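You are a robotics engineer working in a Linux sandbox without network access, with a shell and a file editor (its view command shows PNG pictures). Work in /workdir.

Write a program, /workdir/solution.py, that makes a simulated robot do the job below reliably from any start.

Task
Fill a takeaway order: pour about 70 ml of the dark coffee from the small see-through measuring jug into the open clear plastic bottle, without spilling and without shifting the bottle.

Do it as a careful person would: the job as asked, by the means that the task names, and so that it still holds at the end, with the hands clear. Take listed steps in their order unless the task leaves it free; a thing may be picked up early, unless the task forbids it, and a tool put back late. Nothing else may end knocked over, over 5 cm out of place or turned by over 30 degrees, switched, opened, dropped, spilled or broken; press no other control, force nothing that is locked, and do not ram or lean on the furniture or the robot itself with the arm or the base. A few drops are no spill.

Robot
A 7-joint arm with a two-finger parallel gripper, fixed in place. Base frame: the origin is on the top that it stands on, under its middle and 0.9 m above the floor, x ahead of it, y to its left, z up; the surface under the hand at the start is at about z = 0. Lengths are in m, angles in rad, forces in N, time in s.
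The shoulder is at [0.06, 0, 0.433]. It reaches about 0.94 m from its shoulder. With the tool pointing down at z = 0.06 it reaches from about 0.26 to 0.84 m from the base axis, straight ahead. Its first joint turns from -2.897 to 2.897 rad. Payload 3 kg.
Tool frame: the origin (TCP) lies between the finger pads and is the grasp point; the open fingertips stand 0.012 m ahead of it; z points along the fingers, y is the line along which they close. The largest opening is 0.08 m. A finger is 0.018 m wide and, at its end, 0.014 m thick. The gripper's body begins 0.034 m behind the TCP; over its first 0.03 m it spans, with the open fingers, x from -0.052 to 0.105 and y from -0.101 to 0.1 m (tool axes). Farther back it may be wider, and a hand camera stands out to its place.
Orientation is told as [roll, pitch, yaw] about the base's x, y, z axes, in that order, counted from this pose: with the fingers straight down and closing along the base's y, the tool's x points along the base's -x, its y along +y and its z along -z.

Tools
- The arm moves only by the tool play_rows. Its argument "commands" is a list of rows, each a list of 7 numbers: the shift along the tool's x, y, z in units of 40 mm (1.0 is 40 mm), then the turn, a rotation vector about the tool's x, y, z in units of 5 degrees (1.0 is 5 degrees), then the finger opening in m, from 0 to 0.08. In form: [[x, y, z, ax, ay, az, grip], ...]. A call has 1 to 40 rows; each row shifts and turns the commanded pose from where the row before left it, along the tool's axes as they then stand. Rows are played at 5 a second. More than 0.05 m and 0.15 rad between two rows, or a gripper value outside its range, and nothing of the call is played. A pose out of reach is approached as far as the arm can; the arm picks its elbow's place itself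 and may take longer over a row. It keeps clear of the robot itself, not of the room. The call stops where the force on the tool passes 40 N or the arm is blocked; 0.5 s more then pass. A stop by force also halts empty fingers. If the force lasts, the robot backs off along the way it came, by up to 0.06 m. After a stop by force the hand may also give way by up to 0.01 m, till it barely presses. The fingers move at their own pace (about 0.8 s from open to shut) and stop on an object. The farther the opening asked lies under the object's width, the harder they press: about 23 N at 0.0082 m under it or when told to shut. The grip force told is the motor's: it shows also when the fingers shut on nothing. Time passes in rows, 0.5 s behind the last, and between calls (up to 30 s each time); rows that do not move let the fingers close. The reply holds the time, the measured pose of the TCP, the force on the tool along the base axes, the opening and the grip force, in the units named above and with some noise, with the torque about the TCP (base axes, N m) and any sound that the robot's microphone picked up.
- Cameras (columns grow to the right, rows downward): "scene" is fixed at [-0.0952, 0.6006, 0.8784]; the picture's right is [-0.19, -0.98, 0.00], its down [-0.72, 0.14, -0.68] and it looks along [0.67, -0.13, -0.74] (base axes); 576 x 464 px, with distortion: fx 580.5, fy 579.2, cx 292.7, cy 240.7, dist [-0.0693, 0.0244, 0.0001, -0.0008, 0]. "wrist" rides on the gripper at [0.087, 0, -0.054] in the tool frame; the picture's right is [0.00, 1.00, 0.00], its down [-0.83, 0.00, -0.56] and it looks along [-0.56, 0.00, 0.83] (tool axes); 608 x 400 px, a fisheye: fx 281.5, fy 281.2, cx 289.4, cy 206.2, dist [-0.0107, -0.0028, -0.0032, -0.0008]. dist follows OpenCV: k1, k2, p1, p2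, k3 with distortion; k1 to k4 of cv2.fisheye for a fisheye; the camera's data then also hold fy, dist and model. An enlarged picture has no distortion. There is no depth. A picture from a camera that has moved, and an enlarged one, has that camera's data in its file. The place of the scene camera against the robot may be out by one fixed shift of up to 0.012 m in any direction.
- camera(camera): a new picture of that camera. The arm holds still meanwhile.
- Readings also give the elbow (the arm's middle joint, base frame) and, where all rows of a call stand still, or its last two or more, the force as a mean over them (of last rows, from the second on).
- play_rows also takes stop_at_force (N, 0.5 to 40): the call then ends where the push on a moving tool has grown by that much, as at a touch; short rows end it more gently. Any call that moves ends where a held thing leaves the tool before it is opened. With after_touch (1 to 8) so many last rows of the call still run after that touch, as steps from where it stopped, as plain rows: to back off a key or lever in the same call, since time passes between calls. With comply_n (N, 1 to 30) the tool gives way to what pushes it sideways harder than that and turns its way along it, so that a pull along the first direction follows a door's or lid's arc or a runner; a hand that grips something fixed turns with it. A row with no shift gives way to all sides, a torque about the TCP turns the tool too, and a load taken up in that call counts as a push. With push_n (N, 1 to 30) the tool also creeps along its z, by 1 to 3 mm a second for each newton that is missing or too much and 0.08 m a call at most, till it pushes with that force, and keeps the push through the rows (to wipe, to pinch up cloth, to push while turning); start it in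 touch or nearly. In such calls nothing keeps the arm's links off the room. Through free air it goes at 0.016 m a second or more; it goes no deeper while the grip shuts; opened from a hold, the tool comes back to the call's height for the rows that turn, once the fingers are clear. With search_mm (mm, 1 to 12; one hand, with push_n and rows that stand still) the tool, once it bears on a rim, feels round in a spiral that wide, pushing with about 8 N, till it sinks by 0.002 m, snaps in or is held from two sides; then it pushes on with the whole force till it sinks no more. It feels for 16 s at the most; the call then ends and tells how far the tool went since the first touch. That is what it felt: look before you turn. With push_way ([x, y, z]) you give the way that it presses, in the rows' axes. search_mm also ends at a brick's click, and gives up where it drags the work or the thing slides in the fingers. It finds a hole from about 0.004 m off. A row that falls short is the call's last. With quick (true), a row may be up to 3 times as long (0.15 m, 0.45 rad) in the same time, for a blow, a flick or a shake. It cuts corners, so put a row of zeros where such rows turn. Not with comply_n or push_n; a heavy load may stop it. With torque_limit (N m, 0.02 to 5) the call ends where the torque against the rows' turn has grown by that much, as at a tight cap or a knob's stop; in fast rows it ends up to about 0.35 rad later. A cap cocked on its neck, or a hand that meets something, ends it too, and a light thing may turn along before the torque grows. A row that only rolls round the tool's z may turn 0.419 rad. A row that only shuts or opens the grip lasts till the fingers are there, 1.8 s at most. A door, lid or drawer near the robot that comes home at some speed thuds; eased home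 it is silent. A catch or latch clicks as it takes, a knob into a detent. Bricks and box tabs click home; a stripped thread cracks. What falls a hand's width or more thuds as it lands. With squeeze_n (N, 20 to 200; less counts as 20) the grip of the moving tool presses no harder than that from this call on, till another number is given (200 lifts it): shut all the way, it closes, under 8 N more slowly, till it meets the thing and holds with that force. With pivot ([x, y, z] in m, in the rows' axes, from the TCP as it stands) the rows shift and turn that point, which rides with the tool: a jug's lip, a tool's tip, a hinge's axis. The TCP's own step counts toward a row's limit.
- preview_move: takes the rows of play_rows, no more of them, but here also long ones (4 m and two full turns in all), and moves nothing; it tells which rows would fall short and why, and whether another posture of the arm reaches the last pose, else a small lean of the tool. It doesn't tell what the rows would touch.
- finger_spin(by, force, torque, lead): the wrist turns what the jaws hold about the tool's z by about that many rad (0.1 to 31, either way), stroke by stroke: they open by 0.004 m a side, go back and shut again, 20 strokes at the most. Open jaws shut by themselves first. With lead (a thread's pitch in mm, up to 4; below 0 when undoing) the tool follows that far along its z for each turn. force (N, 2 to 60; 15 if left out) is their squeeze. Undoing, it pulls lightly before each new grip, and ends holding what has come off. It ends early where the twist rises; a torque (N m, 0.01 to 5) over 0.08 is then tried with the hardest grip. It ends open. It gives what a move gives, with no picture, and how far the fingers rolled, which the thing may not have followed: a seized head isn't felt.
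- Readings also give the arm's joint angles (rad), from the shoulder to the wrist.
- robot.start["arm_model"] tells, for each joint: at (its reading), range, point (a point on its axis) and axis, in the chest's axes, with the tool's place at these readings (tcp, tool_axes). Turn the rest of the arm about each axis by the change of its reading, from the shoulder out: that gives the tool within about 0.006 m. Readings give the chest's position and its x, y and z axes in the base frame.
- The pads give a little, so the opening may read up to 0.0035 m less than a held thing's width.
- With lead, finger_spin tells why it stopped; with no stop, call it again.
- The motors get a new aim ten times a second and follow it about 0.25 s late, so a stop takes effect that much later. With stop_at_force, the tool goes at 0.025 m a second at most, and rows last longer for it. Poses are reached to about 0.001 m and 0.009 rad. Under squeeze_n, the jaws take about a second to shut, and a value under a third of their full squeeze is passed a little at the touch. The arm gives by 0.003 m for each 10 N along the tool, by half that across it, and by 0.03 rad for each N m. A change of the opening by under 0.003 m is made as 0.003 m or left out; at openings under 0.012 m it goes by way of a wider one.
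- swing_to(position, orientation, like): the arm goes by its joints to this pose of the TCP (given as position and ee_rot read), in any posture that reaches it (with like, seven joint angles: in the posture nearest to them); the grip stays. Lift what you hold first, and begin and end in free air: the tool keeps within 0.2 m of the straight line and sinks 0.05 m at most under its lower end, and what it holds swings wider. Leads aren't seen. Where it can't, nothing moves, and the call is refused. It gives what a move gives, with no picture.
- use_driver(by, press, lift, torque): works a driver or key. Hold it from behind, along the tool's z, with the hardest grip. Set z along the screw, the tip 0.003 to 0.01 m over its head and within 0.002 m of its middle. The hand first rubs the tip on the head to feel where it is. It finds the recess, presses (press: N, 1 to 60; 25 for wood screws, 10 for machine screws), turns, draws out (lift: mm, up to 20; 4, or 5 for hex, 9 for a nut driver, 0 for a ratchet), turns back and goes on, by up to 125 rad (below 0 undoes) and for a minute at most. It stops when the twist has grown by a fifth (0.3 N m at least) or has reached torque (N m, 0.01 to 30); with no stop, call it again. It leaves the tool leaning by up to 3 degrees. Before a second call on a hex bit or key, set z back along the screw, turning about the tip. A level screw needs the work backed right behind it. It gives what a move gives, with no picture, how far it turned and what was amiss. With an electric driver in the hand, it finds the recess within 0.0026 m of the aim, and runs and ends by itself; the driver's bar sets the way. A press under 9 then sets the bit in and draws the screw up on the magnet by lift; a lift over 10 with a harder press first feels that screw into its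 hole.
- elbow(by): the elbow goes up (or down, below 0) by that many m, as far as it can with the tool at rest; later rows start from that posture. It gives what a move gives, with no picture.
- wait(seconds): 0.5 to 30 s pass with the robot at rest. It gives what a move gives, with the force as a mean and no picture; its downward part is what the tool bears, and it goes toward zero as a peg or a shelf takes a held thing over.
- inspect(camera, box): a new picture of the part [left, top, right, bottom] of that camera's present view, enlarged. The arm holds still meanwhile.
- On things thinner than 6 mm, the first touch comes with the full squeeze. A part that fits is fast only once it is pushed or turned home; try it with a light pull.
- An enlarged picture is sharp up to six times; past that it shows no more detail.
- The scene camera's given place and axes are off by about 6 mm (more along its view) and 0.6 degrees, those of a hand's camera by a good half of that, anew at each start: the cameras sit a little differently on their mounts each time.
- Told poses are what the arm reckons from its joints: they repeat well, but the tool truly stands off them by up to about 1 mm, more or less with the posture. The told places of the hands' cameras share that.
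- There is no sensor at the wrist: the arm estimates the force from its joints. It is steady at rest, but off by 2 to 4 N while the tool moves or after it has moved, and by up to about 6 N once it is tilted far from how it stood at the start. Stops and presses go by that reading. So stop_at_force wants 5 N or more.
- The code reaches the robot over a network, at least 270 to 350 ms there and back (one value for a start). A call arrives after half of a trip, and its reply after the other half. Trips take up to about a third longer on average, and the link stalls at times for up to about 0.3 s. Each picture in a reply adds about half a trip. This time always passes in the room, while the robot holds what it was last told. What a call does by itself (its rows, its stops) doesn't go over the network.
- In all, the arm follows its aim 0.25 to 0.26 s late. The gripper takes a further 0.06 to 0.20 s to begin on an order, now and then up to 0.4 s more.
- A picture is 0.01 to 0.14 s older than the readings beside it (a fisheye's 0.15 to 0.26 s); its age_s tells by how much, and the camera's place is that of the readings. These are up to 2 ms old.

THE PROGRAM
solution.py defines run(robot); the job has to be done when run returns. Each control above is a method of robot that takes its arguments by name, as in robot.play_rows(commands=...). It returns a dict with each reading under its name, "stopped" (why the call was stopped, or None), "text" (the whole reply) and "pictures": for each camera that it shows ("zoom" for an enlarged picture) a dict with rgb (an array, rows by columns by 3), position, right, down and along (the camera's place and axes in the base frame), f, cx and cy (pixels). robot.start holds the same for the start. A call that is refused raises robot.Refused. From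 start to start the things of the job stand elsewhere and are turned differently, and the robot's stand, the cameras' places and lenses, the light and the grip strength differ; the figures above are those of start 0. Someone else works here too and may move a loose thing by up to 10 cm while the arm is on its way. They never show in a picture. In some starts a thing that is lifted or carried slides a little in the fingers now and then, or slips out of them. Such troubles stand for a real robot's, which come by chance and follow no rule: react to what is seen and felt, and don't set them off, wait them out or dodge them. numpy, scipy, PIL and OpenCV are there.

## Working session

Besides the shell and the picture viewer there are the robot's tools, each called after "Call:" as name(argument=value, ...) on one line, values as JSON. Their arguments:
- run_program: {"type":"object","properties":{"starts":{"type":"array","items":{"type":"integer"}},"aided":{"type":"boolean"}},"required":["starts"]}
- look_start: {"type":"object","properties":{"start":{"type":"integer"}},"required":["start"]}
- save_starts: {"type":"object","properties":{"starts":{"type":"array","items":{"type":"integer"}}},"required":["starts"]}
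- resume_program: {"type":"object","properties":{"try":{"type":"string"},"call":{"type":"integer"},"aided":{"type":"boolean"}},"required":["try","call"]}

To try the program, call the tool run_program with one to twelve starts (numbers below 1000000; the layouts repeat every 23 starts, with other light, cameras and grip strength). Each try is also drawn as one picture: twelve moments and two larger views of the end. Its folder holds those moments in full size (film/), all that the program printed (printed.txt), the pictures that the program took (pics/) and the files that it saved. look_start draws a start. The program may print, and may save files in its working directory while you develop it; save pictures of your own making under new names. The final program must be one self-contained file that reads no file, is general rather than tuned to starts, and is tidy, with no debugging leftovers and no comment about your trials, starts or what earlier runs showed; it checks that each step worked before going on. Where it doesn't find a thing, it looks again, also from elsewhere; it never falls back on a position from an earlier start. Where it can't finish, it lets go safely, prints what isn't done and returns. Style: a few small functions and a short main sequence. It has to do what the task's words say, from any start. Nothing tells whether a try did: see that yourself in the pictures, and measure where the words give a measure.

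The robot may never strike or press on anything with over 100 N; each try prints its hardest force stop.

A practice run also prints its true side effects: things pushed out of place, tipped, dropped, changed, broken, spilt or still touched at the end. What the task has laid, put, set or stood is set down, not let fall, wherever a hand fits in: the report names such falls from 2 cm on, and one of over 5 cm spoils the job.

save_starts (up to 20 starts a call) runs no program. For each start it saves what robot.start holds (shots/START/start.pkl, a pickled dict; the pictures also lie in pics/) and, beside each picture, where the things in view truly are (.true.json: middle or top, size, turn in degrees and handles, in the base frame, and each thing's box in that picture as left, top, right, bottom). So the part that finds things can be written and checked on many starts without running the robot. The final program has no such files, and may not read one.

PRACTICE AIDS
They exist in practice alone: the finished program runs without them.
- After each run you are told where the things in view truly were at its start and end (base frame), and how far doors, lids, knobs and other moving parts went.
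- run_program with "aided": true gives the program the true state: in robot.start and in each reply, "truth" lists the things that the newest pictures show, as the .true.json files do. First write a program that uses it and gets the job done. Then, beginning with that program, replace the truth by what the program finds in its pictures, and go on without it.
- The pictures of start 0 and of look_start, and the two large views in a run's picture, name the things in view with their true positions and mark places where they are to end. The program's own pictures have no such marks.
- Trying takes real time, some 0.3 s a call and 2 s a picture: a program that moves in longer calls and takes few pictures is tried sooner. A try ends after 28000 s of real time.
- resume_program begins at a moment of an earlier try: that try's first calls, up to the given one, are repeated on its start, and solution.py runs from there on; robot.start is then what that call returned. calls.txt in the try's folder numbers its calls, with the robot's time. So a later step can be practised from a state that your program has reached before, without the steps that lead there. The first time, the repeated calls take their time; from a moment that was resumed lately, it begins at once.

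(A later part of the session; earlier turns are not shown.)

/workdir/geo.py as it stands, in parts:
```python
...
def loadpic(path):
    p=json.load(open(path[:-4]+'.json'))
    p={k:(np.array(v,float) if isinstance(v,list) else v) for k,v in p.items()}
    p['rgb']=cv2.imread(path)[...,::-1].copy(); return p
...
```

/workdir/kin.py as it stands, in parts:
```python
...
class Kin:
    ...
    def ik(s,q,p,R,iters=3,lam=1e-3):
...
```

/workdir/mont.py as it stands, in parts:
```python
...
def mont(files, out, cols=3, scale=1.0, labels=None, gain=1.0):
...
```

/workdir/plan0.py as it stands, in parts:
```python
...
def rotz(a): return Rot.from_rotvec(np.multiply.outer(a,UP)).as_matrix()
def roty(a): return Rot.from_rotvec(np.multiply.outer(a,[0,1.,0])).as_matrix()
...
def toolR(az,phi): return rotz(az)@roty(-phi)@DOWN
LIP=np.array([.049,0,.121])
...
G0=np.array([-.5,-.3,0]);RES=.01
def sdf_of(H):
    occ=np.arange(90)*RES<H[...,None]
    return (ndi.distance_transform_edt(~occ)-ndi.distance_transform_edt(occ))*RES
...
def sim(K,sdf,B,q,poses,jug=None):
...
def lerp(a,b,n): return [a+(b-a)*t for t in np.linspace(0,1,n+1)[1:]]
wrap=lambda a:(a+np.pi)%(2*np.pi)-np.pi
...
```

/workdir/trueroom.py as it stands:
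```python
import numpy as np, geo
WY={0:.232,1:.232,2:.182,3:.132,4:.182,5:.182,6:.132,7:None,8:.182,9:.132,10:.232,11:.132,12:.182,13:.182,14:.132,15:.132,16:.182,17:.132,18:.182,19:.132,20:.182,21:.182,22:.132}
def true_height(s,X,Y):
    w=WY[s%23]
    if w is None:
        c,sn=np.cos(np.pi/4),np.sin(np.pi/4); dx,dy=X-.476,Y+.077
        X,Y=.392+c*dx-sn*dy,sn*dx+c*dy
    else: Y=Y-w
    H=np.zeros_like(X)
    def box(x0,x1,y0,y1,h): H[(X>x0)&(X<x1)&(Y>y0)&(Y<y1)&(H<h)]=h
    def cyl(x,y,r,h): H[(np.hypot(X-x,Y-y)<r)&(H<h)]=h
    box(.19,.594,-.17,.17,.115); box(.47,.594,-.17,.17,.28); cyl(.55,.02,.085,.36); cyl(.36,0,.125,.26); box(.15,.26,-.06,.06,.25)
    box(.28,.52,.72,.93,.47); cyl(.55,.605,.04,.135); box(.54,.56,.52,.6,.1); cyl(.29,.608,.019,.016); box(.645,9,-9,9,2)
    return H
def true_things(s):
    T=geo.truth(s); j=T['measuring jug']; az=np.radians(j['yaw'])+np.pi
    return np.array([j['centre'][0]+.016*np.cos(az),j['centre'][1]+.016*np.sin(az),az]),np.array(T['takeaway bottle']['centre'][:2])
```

```bash
cd /workdir; cat > plan1.py <<'E'
from plan0 import *
def plan(s,J=None,B=None,sides=(1,),tilts=(0,.4,.8),seeds=(0,)):
    st=pickle.load(open(f'shots/{s}/start.pkl','rb')); K=Kin(st)
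    if J is None: J,B=true_things(s)
    X,Y=np.meshgrid(G0[0]+np.arange(160)*RES,G0[1]+np.arange(160)*RES,indexing='ij')
    sdf=sdf_of(true_height(s,X,Y))
    a=np.arctan2(J[1],J[0]-.06)
    grasps=[(0,f) for f in(0,10,20,35,50,65)]+[(d,f) for d in(-55,-30,30,55) for f in(35,50,65)]
    c=np.array([(d,f,t,sd,e) for d,f in grasps for t in(0,1) for sd in sides for e in seeds],float); n=len(c)
    de,phi=np.radians(c[:,0]),np.radians(c[:,1]); g=np.where(de[:,None]==0,[-.066,0,.105],[-.069,0,.087])
    flip=np.where(c[:,3]>0,0,np.pi)
    Rg=toolR(de+flip,phi*c[:,3]); Rj=rotz(J[2]); pg=np.r_[J[:2],0]+g@Rj.T; R=Rj@Rg
    turn=wrap(J[2]+de+flip-a-np.pi); turn=turn-c[:,2]*2*np.pi*np.sign(turn)
    s0=np.tile([.06+.47*np.cos(a),.47*np.sin(a),.5,a+np.pi,0],(n,1))
    pre=np.c_[pg-.05*R[:,:,2],a+np.pi+turn,phi*c[:,3]]; hov=pre+[0,0,.13,0,0]
    way=lerp(s0,hov,20)+lerp(hov,pre,4)+lerp(pre,np.c_[pg,pre[:,3:]],3)
    q=np.tile([a,-.28,0,2.19,0,1.23,0],(n,1)); q[:,0]-=c[:,4]; q[:,2]+=c[:,4]; q=K.ik(q,s0[:,:3],toolR(s0[:,3],s0[:,4]),8)
    q,c1,e1,l1=sim(K,sdf,B,q,[(w[:,:3],toolR(w[:,3],w[:,4])) for w in way])
    good=(e1<.003)&(c1>0)&(l1>.05)
    print(s,'GRASP',' '.join('%d/%d:%d'%(d,f,c1[good&(c[:,0]==d)&(c[:,1]==f)].max()*1000) for d,f in grasps if (good&(c[:,0]==d)&(c[:,1]==f)).any()))
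    idx=np.array([(i,k,t,tc) for i in range(n) if good[i] for k in range(18) for t in(0,1) for tc in range(len(tilts))])
    if not len(idx): print(s,'no grasp'); return
    i=idx[:,0]; az=idx[:,1]*np.pi/9; turn=wrap(az-J[2]); turn=turn-idx[:,2]*2*np.pi*np.sign(turn)
    keep=abs(turn)<4.5; idx,i,az,turn=idx[keep],i[keep],az[keep],turn[keep]
    m=len(i); z=np.zeros(m); tc=np.array(tilts)[idx[:,3]]
    lip0=np.r_[J[:2],0]+Rj@LIP; u=np.c_[np.cos(az),np.sin(az)]
    w0=np.tile([*lip0,J[2],0],(m,1)); w1=w0+np.c_[z,z,z+.13,z,z]
    w2=np.c_[B-.04*u,z+.24,J[2]+turn,tc]; w3=np.c_[B-.02*u,z+.19,J[2]+turn,z+.8]; w4=np.c_[B-.003*u,z+.18,J[2]+turn,z+1.1]; w5=w4+[0,0,0,0,.35]
    way=lerp(w0,w1,3)+lerp(w1,w2,20); k=len(way); way+=lerp(w2,w3,6)+lerp(w3,w4,3)+lerp(w4,w5,3)
    poses=[];jug=[]
    for j,w in enumerate(way):
        Rw=rotz(w[:,3])@roty(w[:,4]); o=w[:,:3]-Rw@LIP
        poses.append((o+(Rw@g[i][...,None])[...,0],Rw@Rg[i])); jug.append((o,Rw,j<k))
    q2,c2,e2,l2=sim(K,sdf,B,q[i],poses,jug)
    cl=np.minimum(c1[i],c2); lim=np.minimum(l1[i],l2); ok=(e2<.003)&(lim>.05)
    out=[]
    for d,f in grasps:
        sel=ok&(c[i,0]==d)&(c[i,1]==f)
        if sel.any() and cl[sel].max()>0.005: out.append('%d/%d:%d(%d)'%(d,f,cl[sel].max()*1000,len(set(idx[sel&(cl>min(.02,cl[sel].max()-.003)),1]))))
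    print('    POUR',' '.join(out))
if __name__=='__main__':
    for s in range(23): plan(s,seeds=(-.9,0,.9))
E
time python3 plan1.py
```

```text
0 GRASP 30/35:81 30/50:78 30/65:67 55/35:83 55/50:81 55/65:71
    POUR 30/35:16(1) 30/50:59(2) 30/65:64(3) 55/35:52(2) 55/50:53(2) 55/65:45(1)
1 GRASP 0/0:37 0/10:24 0/20:11
    POUR 0/0:20(2) 0/10:24(4)
2 GRASP 0/0:77 0/10:77 0/20:76 0/35:72 0/50:12 -55/35:17 -30/35:48 30/35:85 55/35:85
    POUR 0/0:20(1) 0/10:33(1) 0/20:33(1) 0/50:12(1) -55/35:17(2) -30/35:48(2) 30/35:23(1) 55/35:31(1)
3 GRASP 0/0:10
    POUR 0/0:10(6)
4 GRASP 0/0:106 0/10:105 0/20:105 0/35:103 0/50:100 -55/35:85 -30/35:85 30/35:85 30/50:82 30/65:71 55/35:85 55/50:82 55/65:71
    POUR 0/0:20(2) 0/10:36(3) 0/20:54(5) 0/35:81(9) 0/50:88(10) -55/35:54(5) -30/35:64(7) 30/35:81(7) 30/50:82(7) 30/65:71(5) 55/35:72(4) 55/50:81(4) 55/65:71(4)
5 GRASP 0/0:50 0/10:47 0/20:40 30/35:56 55/35:82 55/50:80 55/65:50
    POUR 0/0:20(3) 0/10:36(4) 0/20:40(6) 30/35:48(5) 55/35:48(4) 55/50:48(3) 55/65:16(1)
6 GRASP 0/0:104 0/10:105 0/20:105 0/35:103 0/50:100 0/65:89 -55/35:84 -55/50:82 -30/35:85 -30/50:82 -30/65:68 30/35:85 30/50:82 30/65:71 55/35:85 55/50:82
    POUR -55/50:7(1) -30/65:12(1) 30/65:16(1) 55/50:38(1)
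7 GRASP 0/0:38 0/10:33 0/20:2 0/35:15 0/50:1 -55/35:11 -55/50:11 -55/65:12 30/35:14
    POUR 0/0:20(3) -55/35:11(2) -55/50:11(3) -55/65:12(4)
8 GRASP 0/0:70 0/10:67 0/20:60 0/35:42 0/50:28 0/65:21 -55/35:28 -30/35:41 -30/50:10 30/35:49 30/50:30 30/65:6 55/35:56
    POUR 0/0:20(6) 0/10:36(7) 0/20:54(8) 0/35:42(13) 0/50:28(7) 0/65:21(4) -55/35:28(9) -30/35:41(12) -30/50:10(8) 30/35:49(12) 30/50:30(3) 30/65:6(3) 55/35:56(6)
9 GRASP 0/0:71 0/10:59 0/20:44 0/35:18 -55/35:31 -55/50:37 -55/65:6 -30/35:12 -30/50:8 -30/65:7 30/35:5 55/35:9
    POUR 0/0:20(3) 0/10:36(3) 0/20:44(5) 0/35:18(1) -55/35:9(1) -55/50:31(1) -55/65:6(2) -30/35:12(2) -30/50:8(2) -30/65:7(3)
10 GRASP 0/0:2 0/10:0 -55/35:17 -55/50:21
    POUR -55/35:17(5) -55/50:19(5)
11 GRASP 0/0:58 0/10:17
    POUR 0/0:20(5) 0/10:17(7)
12 GRASP 0/0:2 0/10:6 0/20:12 0/35:21 0/50:24 -55/35:49 -55/50:72 -55/65:71 -30/35:56 -30/50:67 -30/65:54
    POUR 0/10:6(7) 0/20:12(8) 0/35:21(13) 0/50:14(1) -55/35:49(8) -55/50:72(6) -55/65:71(5) -30/35:56(14) -30/50:67(9)
13 GRASP 0/0:105 0/10:105 0/20:105 0/35:103 0/50:100 0/65:89 -55/35:85 -30/35:85 -30/50:82 30/35:85 30/50:82 30/65:71 55/35:85 55/50:82 55/65:71
    POUR 0/20:17(1) 0/35:32(1) 0/50:35(2) 0/65:53(6) -55/35:13(1) -30/35:13(1) -30/50:46(2) 30/35:63(4) 30/50:79(5) 30/65:71(5) 55/35:13(1) 55/50:72(2) 55/65:71(3)
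14 GRASP 0/0:106 0/10:105 0/20:105 0/35:103 0/50:93 0/65:70 -55/35:85 -55/50:82 -55/65:71 -30/35:85 -30/50:82 -30/65:71 30/35:85 30/50:49 55/35:85 55/50:34
    POUR -55/35:27(2) -55/50:55(3) -55/65:67(4) -30/50:51(1) -30/65:67(3)
15 GRASP 0/0:42 0/10:27 55/35:17
    POUR 0/0:20(11) 0/10:27(9) 55/35:17(13)
16 GRASP 0/0:20
    POUR 0/0:20(7)
17 GRASP 0/0:66 0/10:64 0/20:57 0/35:50 0/50:42 -55/35:23 -30/35:30 30/35:38 30/50:19 55/35:34
    POUR 0/0:20(5) 0/10:36(7) 0/20:50(9) 0/35:50(12) 0/50:42(12) -55/35:23(7) -30/35:30(10) 30/35:38(12) 30/50:19(10) 55/35:34(10)
18 GRASP 0/0:19 0/10:11 0/20:5 55/35:54
    POUR 0/20:5(4) 55/35:40(1)
19 GRASP 0/0:106 0/10:105 0/20:105 0/35:103 0/50:98 -55/35:85 -55/50:58 -55/65:2 -30/35:85 -30/50:65 -30/65:16 30/35:85 55/35:53
    POUR 0/20:8(1) 0/35:10(1) -55/50:43(1) -30/50:42(1) 30/35:49(2)
20 GRASP 0/20:43 0/35:11 -55/35:2 -30/35:6
    POUR 
21 GRASP 0/0:41 0/10:36 0/20:29 0/35:20 0/50:10 0/65:3 -55/35:66 -55/50:76 -55/65:71 -30/35:33 -30/50:40 -30/65:45 55/35:25
    POUR 0/0:20(5) 0/10:36(5) 0/20:29(5) 0/35:20(8) 0/50:10(10) -55/35:66(8) -55/50:76(6) -55/65:71(6) -30/35:33(7) -30/50:40(9) -30/65:45(7) 55/35:25(3)
22 GRASP 0/0:106 0/10:105 0/20:105 0/35:103 0/50:95 -55/35:85 -55/50:82 -55/65:71 -30/35:85 -30/50:82 -30/65:23 30/35:70 55/35:65
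    POUR -55/50:5(1)
real	0m24.276s
user	0m23.215s
sys	0m1.236s
```

```bash
cd /workdir; cat > data.py <<'E'
import glob, geo, numpy as np
from trueroom import *
RUNS={s:f'runs/007_start{s}' for s in range(12)}; RUNS.update({s:f'runs/008_start{s}' for s in list(range(13,23))+[35]}); del RUNS[10]
def views(s): return [geo.loadpic(f) for f in sorted(glob.glob(RUNS[s]+'/pics/*wrist.png'))[1:]]
def zooms(s): return [geo.loadpic(f) for f in sorted(glob.glob(RUNS[s]+'/pics/*zoom.png'))]
E
python3 -c "
from data import *; from mont import *
ims=[views(s)[2]['rgb'] for s in (0,4,22)]+[cv for s in (0,22) for cv in [z['rgb'] for z in zooms(s)[:3]]]
mont(ims[:3],'viz/a.png',3,1,gain=1.3)
mont(ims[3:],'viz/b.png',6,.5,gain=1.3)
from PIL import Image
a=Image.open('viz/a.png');b=Image.open('viz/b.png');M=Image.new('RGB',(1824,a.height+b.height));M.paste(a,(0,0));M.paste(b,(0,a.height));M.save('viz/a.png')
for s in RUNS: print(s,[views(s)[2]['rgb'][100:300,200:400].reshape(-1,3).mean(0).round()],end=' ')
"
```

```text
0 [array([59., 45., 28.])] 1 [array([77., 66., 45.])] 2 [array([62., 53., 37.])] 3 [array([47., 39., 26.])] 4 [array([61., 50., 34.])] 5 [array([74., 61., 43.])] 6 [array([46., 40., 27.])] 7 [array([79., 72., 54.])] 8 [array([87., 75., 55.])] 9 [array([73., 62., 44.])] 11 [array([48., 39., 26.])] 13 [array([62., 60., 45.])] 14 [array([94., 77., 55.])] 15 [array([64., 54., 38.])] 16 [array([69., 56., 38.])] 17 [array([53., 44., 29.])] 18 [array([50., 41., 27.])] 19 [array([39., 32., 20.])] 20 [array([81., 62., 42.])] 21 [array([72., 62., 44.])] 22 [array([67., 56., 38.])] 35 [array([92., 79., 57.])] 
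```

View /workdir/viz/a.png

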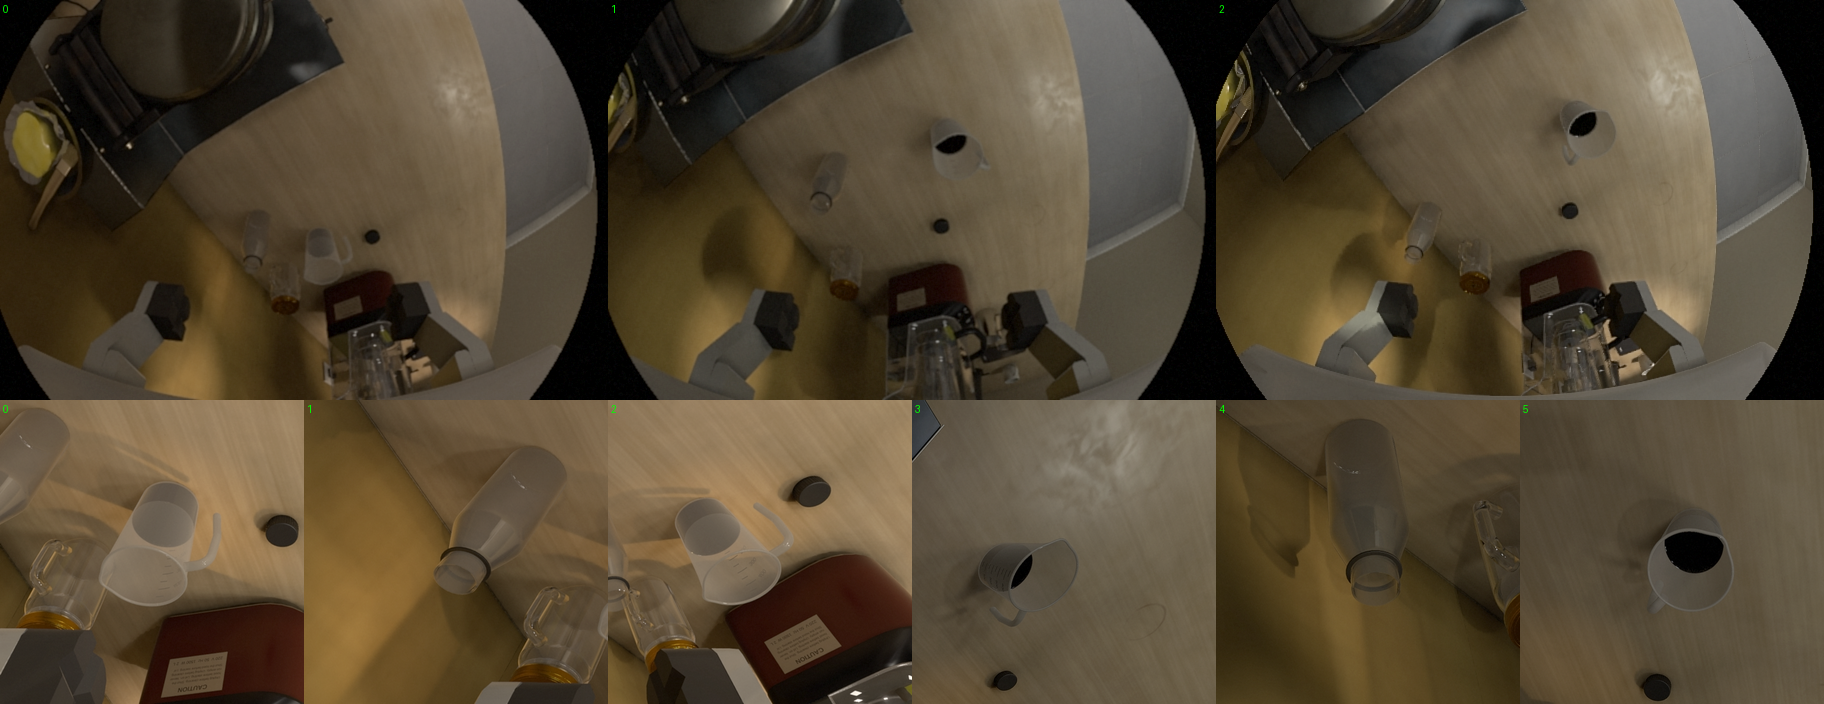

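```bash
cd /workdir && ls && cat devlib.py && cat exp.py
```

```text
data.py
devlib.py
exp.py
geo.py
kin.py
meas.py
mont.py
pics
plan0.py
plan1.py
runs
shots
solution.py
start0
summ.py
t1.py
trueroom.py
viz
import numpy as np, cv2, pickle
from scipy.spatial.transform import Rotation as Rot
R0=np.diag([-1.,1,-1]); UP=np.array([0,0,1.])
CAM=np.array([.087,0,-.054]); CAMAX=np.array([[0,1,0],[-.826,0,-.564],[-.564,0,.826]]).T
def unit(v): return np.asarray(v,float)/np.linalg.norm(v)
def pose_of(r): return np.array(r['position'],float), Rot.from_euler('xyz',r['ee_rot']).as_matrix()@R0
def rpy(R): return Rot.from_matrix(R@R0).as_euler('xyz').tolist()
def hdir(a): return np.array([np.cos(a),np.sin(a),0])
def tool_R(az,phi,side=1):
    """tool leaning by phi, pointing toward azimuth az; side=1: camera on the upper/forward side"""
    z=np.sin(phi)*hdir(az)-np.cos(phi)*UP; x=side*(np.cos(phi)*hdir(az)+np.sin(phi)*UP)
    return np.stack([x,np.cross(z,x),z],1)
def rows_for(p,R,way,grip,step=.03,turn=.1,ease=True):
    rows=[]
    for p1,R1 in way:
        w=Rot.from_matrix(R.T@R1).as_rotvec()
        n=max(1,int(np.ceil(max(np.linalg.norm(p1-p)/step,np.linalg.norm(w)/turn))))
        pa,Ra=p,R
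        for i in range(1,n+1):
            pn=pa+(p1-pa)*i/n; Rn=Ra@Rot.from_rotvec(w*i/n).as_matrix()
            rows.append([*(R.T@(pn-p)/.04),*(np.degrees(Rot.from_matrix(R.T@Rn).as_rotvec())/5),grip]); p,R=pn,Rn
    return [[float(v) for v in r] for r in rows]
class Arm:
    def __init__(s,robot): s.robot=robot; s.r=robot.start; s.grip=.08
    @property
    def pose(s): return pose_of(s.r)
    def go(s,way,step=.03,turn=.1,**kw):
        rows=rows_for(*s.pose,way,s.grip,step,turn)
        for i in range(0,len(rows),40):
            s.r=s.robot.play_rows(commands=rows[i:i+40],**kw)
            if s.r['stopped']: print('STOP',s.r['stopped']); break
        p,R=s.pose
        e=np.linalg.norm(p-way[-1][0]); a=Rot.from_matrix(R.T@way[-1][1]).magnitude()
        if e>.003 or a>.02: print('short',e,a,s.r['text'])
        return s.r
    def swing(s,p,R,**kw):
        s.r=s.robot.swing_to(position=[float(v) for v in p],orientation=rpy(R),**kw); return s.r
    def fingers(s,g,n=3,**kw):
        s.grip=g; s.r=s.robot.play_rows(commands=[[0,0,0,0,0,0,g]]*n,**kw); return s.r
def thing(r,name): return next(t for t in r['truth'] if t['name']==name)
def project(pic,P):
    d=np.asarray(P,float)-pic['position']
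    x,y,z=d@np.asarray(pic['right']),d@np.asarray(pic['down']),d@np.asarray(pic['along'])
    k=pic.get('dist'); m=pic.get('model')
    if m=='fisheye':
        r=np.hypot(x,y)+1e-12; t=np.arctan2(r,z)
        s=t*(1+k[0]*t**2+k[1]*t**4+k[2]*t**6+k[3]*t**8)/r
        a,b=x*s,y*s
    else:
        a,b=x/z,y/z
        if m=='radial':
            r2=a*a+b*b; s=1+k[0]*r2+k[1]*r2**2+k[4]*r2**3
            a,b=a*s,b*s
    return np.stack([pic['cx']+pic['f']*a,pic['cy']+pic.get('fy',pic['f'])*b],-1)
def zoom_on(robot,cam,pic,c,rad):
    u,v=project(pic,c); s=pic['f']*rad/np.linalg.norm(c-pic['position']); H,W=pic['rgb'].shape[:2]
    box=[int(max(0,u-s*W/H)),int(max(0,v-s)),int(min(W,u+s*W/H)),int(min(H,v+s))]
    return robot.inspect(camera=cam,box=box)
def run(robot):
    arm=Arm(robot); st=robot.start
    S=np.array([.06,0,0])
    inner=lambda a,t=0:(S+.47*hdir(a)+[0,0,.5],tool_R(a+t,0,-1))
    r=robot.elbow(by=.1); arm.r=r; print(r['text'])
    for k in range(6):
        p,R=arm.pose
        arm.go([(p+[.05,0.01,0],R)]); print(arm.r['joint angles'],arm.r['elbow'])
        a=np.arctan2(p[1],p[0]-.06)-.2
        try:
            arm.swing(*inner(a),like=[a,-.28,0,2.19,0,1.23,0]); print('ok',k,arm.r['joint angles']); break
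        except robot.Refused as e: print(e)
    known={t['name']:t for t in st['truth']}
    azof=lambda p:np.arctan2(p[1],p[0]-.06)
    C=lambda n:np.array(known[n]['centre'])
    mid=(azof(C('measuring jug'))+azof(C('takeaway bottle')))/2
    for d in (36,18,0,-18,-36):
        a=mid+np.radians(d)
        try: arm.swing(*inner(a),like=[a,-.28,0,2.19,0,1.23,0])
        except robot.Refused as e: print(e)
        pic=robot.camera(camera='wrist')['pictures']['wrist']
        if abs(d)==18:
            zoom_on(robot,'wrist',pic,C('measuring jug')+[0,0,.02],.1); zoom_on(robot,'wrist',pic,C('takeaway bottle')+[0,0,.05],.07)
```

```bash
cd /workdir && cat geo.py mont.py meas.py kin.py data.py trueroom.py
```

```text
import numpy as np, cv2, json, pickle
from scipy.spatial.transform import Rotation as Rot
def project(pic,P):
    d=np.asarray(P,float)-pic['position']
    x,y,z=d@np.asarray(pic['right']),d@np.asarray(pic['down']),d@np.asarray(pic['along'])
    k=pic.get('dist'); m=pic.get('model')
    if m=='fisheye':
        r=np.hypot(x,y)+1e-12; t=np.arctan2(r,z)
        s=t*(1+k[0]*t**2+k[1]*t**4+k[2]*t**6+k[3]*t**8)/r
        a,b=x*s,y*s; ok=t<1.25
    else:
        zz=np.maximum(z,1e-6); a,b=x/zz,y/zz; ok=z>1e-3
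        if m=='radial':
            r2=a*a+b*b; ok=ok&(r2<1); r2=np.minimum(r2,1); s=1+k[0]*r2+k[1]*r2**2+k[4]*r2**3
            a,b=a*s+2*k[2]*a*b+k[3]*(r2+2*a*a), b*s+k[2]*(r2+2*b*b)+2*k[3]*a*b
    uv=np.stack([pic['cx']+pic['f']*a,pic['cy']+pic.get('fy',pic['f'])*b],-1)
    return np.where(ok[...,None],uv,-1e4)
def loadpic(path):
    p=json.load(open(path[:-4]+'.json'))
    p={k:(np.array(v,float) if isinstance(v,list) else v) for k,v in p.items()}
    p['rgb']=cv2.imread(path)[...,::-1].copy(); return p
def top(pic,z=0,x0=-0.1,x1=0.9,y0=-0.1,y1=1.2,res=0.002):
    X,Y=np.meshgrid(np.arange(x1,x0,-res),np.arange(y1,y0,-res),indexing='ij')
    uv=project(pic,np.stack([X,Y,np.full_like(X,z)],-1)).astype(np.float32)
    return cv2.remap(pic['rgb'],uv[...,0],uv[...,1],cv2.INTER_LINEAR)
def truth(s):
    T={}
    for c in ('scene','wrist'):
        for t in json.load(open(f'shots/{s}/pics/000_{c}.true.json'))['things']: T[t['name']]=t
    return T
import sys, numpy as np
from PIL import Image, ImageDraw
def mont(files, out, cols=3, scale=1.0, labels=None, gain=1.0):
    ims=[Image.open(f).convert('RGB') if isinstance(f,str) else Image.fromarray(f) for f in files]
    w=max(i.width for i in ims);h=max(i.height for i in ims)
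    w=int(w*scale);h=int(h*scale)
    rows=(len(ims)+cols-1)//cols
    M=Image.new('RGB',(w*cols,h*rows))
    for k,i in enumerate(ims):
        if gain!=1: i=Image.fromarray((255*(np.asarray(i)/255.)**(1/gain)).astype(np.uint8))
        i=i.resize((int(i.width*scale),int(i.height*scale)),Image.LANCZOS)
        ImageDraw.Draw(i).text((3,3),str(labels[k]) if labels else str(k),fill=(0,255,0))
        M.paste(i,((k%cols)*w,(k//cols)*h))
    M.save(out)
from geo import *; from mont import *
def plane(pic,o,a,b,ra,rb,res=0.00025,grid=.01):
    A,B=np.meshgrid(np.arange(*ra,res),np.arange(rb[1],rb[0],-res))
    uv=project(pic,o+A[...,None]*a+B[...,None]*b).astype(np.float32)
    im=cv2.remap(pic['rgb'],uv[...,0],uv[...,1],cv2.INTER_CUBIC).astype(float)
    lo,hi=np.percentile(im,[8,99.5]); im=(np.clip((im-lo*.6)/(hi-lo*.6),0,1)*255).astype(np.uint8)
    if grid:
      for x in np.arange(np.ceil(ra[0]/grid)*grid,ra[1]-1e-6,grid):
        c=int(round((x-ra[0])/res)); im[::5,c]=(0,255,255); cv2.putText(im,'%d'%round(x*1000),(c,im.shape[0]-4),0,.35,(255,0,0))
      for y in np.arange(np.ceil(rb[0]/grid+1e-6)*grid,rb[1],grid):
        r=int(round((rb[1]-y)/res)); im[r,::5]=(0,255,255); cv2.putText(im,'%d'%round(y*1000),(0,r),0,.35,(255,0,0))
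    return im
if __name__=='__main__':
    d='runs/004_start13/pics/'
    az=np.radians(159-180); u=np.array([np.cos(az),np.sin(az),0]); w=np.array([0,0,1.]); v=np.cross(w,u)
    o=np.array([.138,.582,0])+.0105*u
    ims=[plane(loadpic(d+'006_zoom.png'),o+.121*w,u,v,(-.085,.065),(-.07,.07)),
     plane(loadpic(d+'018_zoom.png'),o,u,w,(-.085,.065),(-.01,.14)),
     plane(loadpic(d+'031_zoom.png'),np.array([.505,.502,0]),np.array([0,-1.,0]),w,(-.05,.05),(.05,.19))]
    mont(ims,'viz/a.png',3)
import numpy as np, pickle
from scipy.spatial.transform import Rotation as Rot
class Kin:
    def __init__(s,start):
        m=start['arm_model']; o=np.array(start['chest position'])
        s.at,s.range=np.array(m['at']),np.array(m['range'])
        s.point=np.array(m['point'])+o; s.axis=np.array(m['axis']); s.axis/=np.linalg.norm(s.axis,axis=1)[:,None]
        s.tcp=np.array(m['tcp'])+o; s.R=Rot.from_matrix(np.array(m['tool_axes']).T).as_matrix()
    def fk(s,q):
        n=len(q); R=np.tile(np.eye(3),(n,1,1)); t=np.zeros((n,3)); P=[];A=[]
        for j in range(7):
            P.append(R@s.point[j]+t); A.append(R@s.axis[j])
            R=R@Rot.from_rotvec(np.outer(q[:,j]-s.at[j],s.axis[j])).as_matrix()
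            t=P[-1]-R@s.point[j]
        return R@s.tcp+t,R@s.R,np.stack(P,1),np.stack(A,1)
    def ik(s,q,p,R,iters=3,lam=1e-3):
        for _ in range(iters):
            p0,R0,P,A=s.fk(q)
            e=np.concatenate([p-p0,Rot.from_matrix(R@R0.transpose(0,2,1)).as_rotvec()],1)
            J=np.concatenate([np.cross(A,p0[:,None]-P),A],2).transpose(0,2,1)
            dq=(J.transpose(0,2,1)@np.linalg.solve(J@J.transpose(0,2,1)+lam*np.eye(6),e[...,None]))[...,0]
            q=np.clip(q+dq,*s.range.T)
        return q
import glob, geo, numpy as np
from trueroom import *
RUNS={s:f'runs/007_start{s}' for s in range(12)}; RUNS.update({s:f'runs/008_start{s}' for s in list(range(13,23))+[35]}); del RUNS[10]
def views(s): return [geo.loadpic(f) for f in sorted(glob.glob(RUNS[s]+'/pics/*wrist.png'))[1:]]
def zooms(s): return [geo.loadpic(f) for f in sorted(glob.glob(RUNS[s]+'/pics/*zoom.png'))]
import numpy as np, geo
WY={0:.232,1:.232,2:.182,3:.132,4:.182,5:.182,6:.132,7:None,8:.182,9:.132,10:.232,11:.132,12:.182,13:.182,14:.132,15:.132,16:.182,17:.132,18:.182,19:.132,20:.182,21:.182,22:.132}
def true_height(s,X,Y):
    w=WY[s%23]
    if w is None:
        c,sn=np.cos(np.pi/4),np.sin(np.pi/4); dx,dy=X-.476,Y+.077
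        X,Y=.392+c*dx-sn*dy,sn*dx+c*dy
    else: Y=Y-w
    H=np.zeros_like(X)
    def box(x0,x1,y0,y1,h): H[(X>x0)&(X<x1)&(Y>y0)&(Y<y1)&(H<h)]=h
    def cyl(x,y,r,h): H[(np.hypot(X-x,Y-y)<r)&(H<h)]=h
    box(.19,.594,-.17,.17,.115); box(.47,.594,-.17,.17,.28); cyl(.55,.02,.085,.36); cyl(.36,0,.125,.26); box(.15,.26,-.06,.06,.25)
    box(.28,.52,.72,.93,.47); cyl(.55,.605,.04,.135); box(.54,.56,.52,.6,.1); cyl(.29,.608,.019,.016); box(.645,9,-9,9,2)
    return H
def true_things(s):
    T=geo.truth(s); j=T['measuring jug']; az=np.radians(j['yaw'])+np.pi
    return np.array([j['centre'][0]+.016*np.cos(az),j['centre'][1]+.016*np.sin(az),az]),np.array(T['takeaway bottle']['centre'][:2])
```

```bash
cd /workdir && cat plan1.py; echo ------; cat plan0.py
```

```text
from plan0 import *
def plan(s,J=None,B=None,sides=(1,),tilts=(0,.4,.8),seeds=(0,)):
    st=pickle.load(open(f'shots/{s}/start.pkl','rb')); K=Kin(st)
    if J is None: J,B=true_things(s)
    X,Y=np.meshgrid(G0[0]+np.arange(160)*RES,G0[1]+np.arange(160)*RES,indexing='ij')
    sdf=sdf_of(true_height(s,X,Y))
    a=np.arctan2(J[1],J[0]-.06)
    grasps=[(0,f) for f in(0,10,20,35,50,65)]+[(d,f) for d in(-55,-30,30,55) for f in(35,50,65)]
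    c=np.array([(d,f,t,sd,e) for d,f in grasps for t in(0,1) for sd in sides for e in seeds],float); n=len(c)
    de,phi=np.radians(c[:,0]),np.radians(c[:,1]); g=np.where(de[:,None]==0,[-.066,0,.105],[-.069,0,.087])
    flip=np.where(c[:,3]>0,0,np.pi)
    Rg=toolR(de+flip,phi*c[:,3]); Rj=rotz(J[2]); pg=np.r_[J[:2],0]+g@Rj.T; R=Rj@Rg
    turn=wrap(J[2]+de+flip-a-np.pi); turn=turn-c[:,2]*2*np.pi*np.sign(turn)
    s0=np.tile([.06+.47*np.cos(a),.47*np.sin(a),.5,a+np.pi,0],(n,1))
    pre=np.c_[pg-.05*R[:,:,2],a+np.pi+turn,phi*c[:,3]]; hov=pre+[0,0,.13,0,0]
    way=lerp(s0,hov,20)+lerp(hov,pre,4)+lerp(pre,np.c_[pg,pre[:,3:]],3)
    q=np.tile([a,-.28,0,2.19,0,1.23,0],(n,1)); q[:,0]-=c[:,4]; q[:,2]+=c[:,4]; q=K.ik(q,s0[:,:3],toolR(s0[:,3],s0[:,4]),8)
    q,c1,e1,l1=sim(K,sdf,B,q,[(w[:,:3],toolR(w[:,3],w[:,4])) for w in way])
    good=(e1<.003)&(c1>0)&(l1>.05)
    print(s,'GRASP',' '.join('%d/%d:%d'%(d,f,c1[good&(c[:,0]==d)&(c[:,1]==f)].max()*1000) for d,f in grasps if (good&(c[:,0]==d)&(c[:,1]==f)).any()))
    idx=np.array([(i,k,t,tc) for i in range(n) if good[i] for k in range(18) for t in(0,1) for tc in range(len(tilts))])
    if not len(idx): print(s,'no grasp'); return
    i=idx[:,0]; az=idx[:,1]*np.pi/9; turn=wrap(az-J[2]); turn=turn-idx[:,2]*2*np.pi*np.sign(turn)
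    keep=abs(turn)<4.5; idx,i,az,turn=idx[keep],i[keep],az[keep],turn[keep]
    m=len(i); z=np.zeros(m); tc=np.array(tilts)[idx[:,3]]
    lip0=np.r_[J[:2],0]+Rj@LIP; u=np.c_[np.cos(az),np.sin(az)]
    w0=np.tile([*lip0,J[2],0],(m,1)); w1=w0+np.c_[z,z,z+.13,z,z]
    w2=np.c_[B-.04*u,z+.24,J[2]+turn,tc]; w3=np.c_[B-.02*u,z+.19,J[2]+turn,z+.8]; w4=np.c_[B-.003*u,z+.18,J[2]+turn,z+1.1]; w5=w4+[0,0,0,0,.35]
    way=lerp(w0,w1,3)+lerp(w1,w2,20); k=len(way); way+=lerp(w2,w3,6)+lerp(w3,w4,3)+lerp(w4,w5,3)
    poses=[];jug=[]
    for j,w in enumerate(way):
        Rw=rotz(w[:,3])@roty(w[:,4]); o=w[:,:3]-Rw@LIP
        poses.append((o+(Rw@g[i][...,None])[...,0],Rw@Rg[i])); jug.append((o,Rw,j<k))
    q2,c2,e2,l2=sim(K,sdf,B,q[i],poses,jug)
    cl=np.minimum(c1[i],c2); lim=np.minimum(l1[i],l2); ok=(e2<.003)&(lim>.05)
    out=[]
    for d,f in grasps:
        sel=ok&(c[i,0]==d)&(c[i,1]==f)
        if sel.any() and cl[sel].max()>0.005: out.append('%d/%d:%d(%d)'%(d,f,cl[sel].max()*1000,len(set(idx[sel&(cl>min(.02,cl[sel].max()-.003)),1]))))
    print('    POUR',' '.join(out))
if __name__=='__main__':
    for s in range(23): plan(s,seeds=(-.9,0,.9))
------
import numpy as np, pickle, sys, time
from scipy import ndimage as ndi
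from kin import *; from trueroom import *
UP=np.array([0,0,1.])
def rotz(a): return Rot.from_rotvec(np.multiply.outer(a,UP)).as_matrix()
def roty(a): return Rot.from_rotvec(np.multiply.outer(a,[0,1.,0])).as_matrix()
DOWN=np.diag([1.,-1,-1])
def toolR(az,phi): return rotz(az)@roty(-phi)@DOWN
LIP=np.array([.049,0,.121])
HAND=np.array([[0,y,-.064,.034] for y in(-.072,-.025,.025,.072)]+[[-.028,0,-.085,.026],[.087,0,-.056,.026],[.06,0,-.1,.02],[0,0,-.13,.06],[0,0,-.2,.055],[0,0,-.26,.05],[0,.02,-.015,.014],[0,-.02,-.015,.014]])
JUG=np.array([[0,0,.03,.04],[0,0,.09,.046]])
G0=np.array([-.5,-.3,0]);RES=.01
def sdf_of(H):
    occ=np.arange(90)*RES<H[...,None]
    return (ndi.distance_transform_edt(~occ)-ndi.distance_transform_edt(occ))*RES
def bottle_dist(P,B):
    r=np.linalg.norm(P[...,:2]-B,axis=-1); z=P[...,2]
    d=lambda R,h:np.hypot(np.maximum(r-R,0),np.maximum(z-h,0))
    return np.minimum(d(.03,.125),d(.02,.168))
def sim(K,sdf,B,q,poses,jug=None):
    n=len(q); clear=np.full(n,1.); err=np.zeros(n); lim=np.full(n,9.)
    for i,(p,R) in enumerate(poses):
        q=K.ik(q,p,R,2,1e-4); p0,R0,P,A=K.fk(q)
        err=np.maximum(err,np.linalg.norm(p-p0,axis=1)+.1*np.linalg.norm(R-R0,axis=(1,2)))
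        m=np.minimum(q-K.range[:,0],K.range[:,1]-q); m[:,3]=np.minimum(m[:,3],q[:,3]-.55); lim=np.minimum(lim,m.min(1))
        C=[p[:,None]+HAND[:,:3]@R.transpose(0,2,1),P[:,5:6],(P[:,5]-.1*A[:,4])[:,None],(P[:,5]-.2*A[:,4])[:,None]]; rad=[HAND[:,3],[.085,.1,.08]]
        C=np.concatenate(C,1); rad=np.concatenate(rad)
        d=np.minimum(ndi.map_coordinates(sdf,((C-G0)/RES).transpose(2,0,1),order=1,mode='nearest')-.005,bottle_dist(C,B))
        d=np.minimum(d,C[...,2])-rad
        clear=np.minimum(clear,d.min(1))
        if jug is not None:
            pj,Rj,withb=jug[i]; C=pj[:,None]+JUG[:,:3]@Rj.transpose(0,2,1)
            d=ndi.map_coordinates(sdf,((C-G0)/RES).transpose(2,0,1),order=1,mode='nearest')-.005
            if withb: d=np.minimum(d,bottle_dist(C,B)+.02)
            clear=np.minimum(clear,(d-JUG[:,3]).min(1))
    return q,clear,err,lim
def lerp(a,b,n): return [a+(b-a)*t for t in np.linspace(0,1,n+1)[1:]]
wrap=lambda a:(a+np.pi)%(2*np.pi)-np.pi
def plan(s,J=None,B=None,verbose=True):
    st=pickle.load(open(f'shots/{s}/start.pkl','rb')); K=Kin(st)
    if J is None: J,B=true_things(s)
    X,Y=np.meshgrid(G0[0]+np.arange(160)*RES,G0[1]+np.arange(160)*RES,indexing='ij')
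    sdf=sdf_of(true_height(s,X,Y))
    a=np.arctan2(J[1],J[0]-.06)
    grasps=[(0,f) for f in(0,10,20,30,40,50,60)]+[(d,f) for d in(-50,-25,25,50) for f in(40,60)]
    c=np.array([(d,f,t,h) for d,f in grasps for t in(0,1) for h in(.04,.19)],float); n=len(c)
    de,phi=np.radians(c[:,0]),np.radians(c[:,1]); g=np.where(de[:,None]==0,[-.066,0,.105],[-.069,0,.087])
    Rg=toolR(de,phi); Rj=rotz(J[2]); pg=np.r_[J[:2],0]+g@Rj.T; R=Rj@Rg
    turn=wrap(J[2]+de-a-np.pi); turn=turn-c[:,2]*2*np.pi*np.sign(turn)
    s0=np.tile([.06+.47*np.cos(a),.47*np.sin(a),.5,a+np.pi,0],(n,1))
    pre=np.c_[pg-.05*R[:,:,2],a+np.pi+turn,phi]; hov=pre+[0,0,.15,0,0]
    way=lerp(s0,hov,20)+lerp(hov,pre,4)+lerp(pre,np.c_[pg,pre[:,3:]],3)
    q=np.tile([a,-.28,0,2.19,0,1.23,0],(n,1))
    q,c1,e1,l1=sim(K,sdf,B,q,[(w[:,:3],toolR(w[:,3],w[:,4])) for w in way])
    idx=np.array([(i,k,t) for i in range(n) if e1[i]<.003 and c1[i]>-.01 for k in range(24) for t in(0,1)])
    if not len(idx): print(s,'no grasp'); return
    i=idx[:,0]; az=idx[:,1]*np.pi/12; turn=wrap(az-J[2]); turn=turn-idx[:,2]*2*np.pi*np.sign(turn); m=len(i); z=np.zeros(m)
    lip0=np.r_[J[:2],0]+Rj@LIP; u=np.c_[np.cos(az),np.sin(az)]
    w0=np.tile([*lip0,J[2],0],(m,1)); w1=w0+np.c_[z,z,c[i,3],z,z]
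    w2=np.c_[B-.05*u,np.maximum(w1[:,2],.2),J[2]+turn,z]; w3=np.c_[B-.02*u,z+.19,J[2]+turn,z+.8]; w4=np.c_[B-.003*u,z+.18,J[2]+turn,z+1.1]; w5=w4+[0,0,0,0,.35]
    w1b=w2.copy(); w1b[:,2]=w1[:,2]
    way=lerp(w0,w1,3)+lerp(w1,w1b,20)+lerp(w1b,w2,1); k=len(way); way+=lerp(w2,w3,6)+lerp(w3,w4,3)+lerp(w4,w5,3)
    poses=[];jug=[]
    for j,w in enumerate(way):
        Rw=rotz(w[:,3])@roty(w[:,4]); o=w[:,:3]-Rw@LIP
        poses.append((o+(Rw@g[i][...,None])[...,0],Rw@Rg[i])); jug.append((o,Rw,j<k))
    q2,c2,e2,l2=sim(K,sdf,B,q[i],poses,jug)
    cl=np.minimum(c1[i],c2); lim=np.minimum(l1[i],l2); ok=(e2<.003)&(lim>.05)
    out=[]
    for d,f in grasps:
        sel=ok&(c[i,0]==d)&(c[i,1]==f)
        if sel.any() and cl[sel].max()>0.005: out.append('%d/%d:%d(%d)'%(d,f,cl[sel].max()*1000,len(set(idx[sel&(cl>min(.02,cl[sel].max()-.003)),1]))))
    print(s,' '.join(out))
if __name__=='__main__':
    for s in range(23): plan(s)
```

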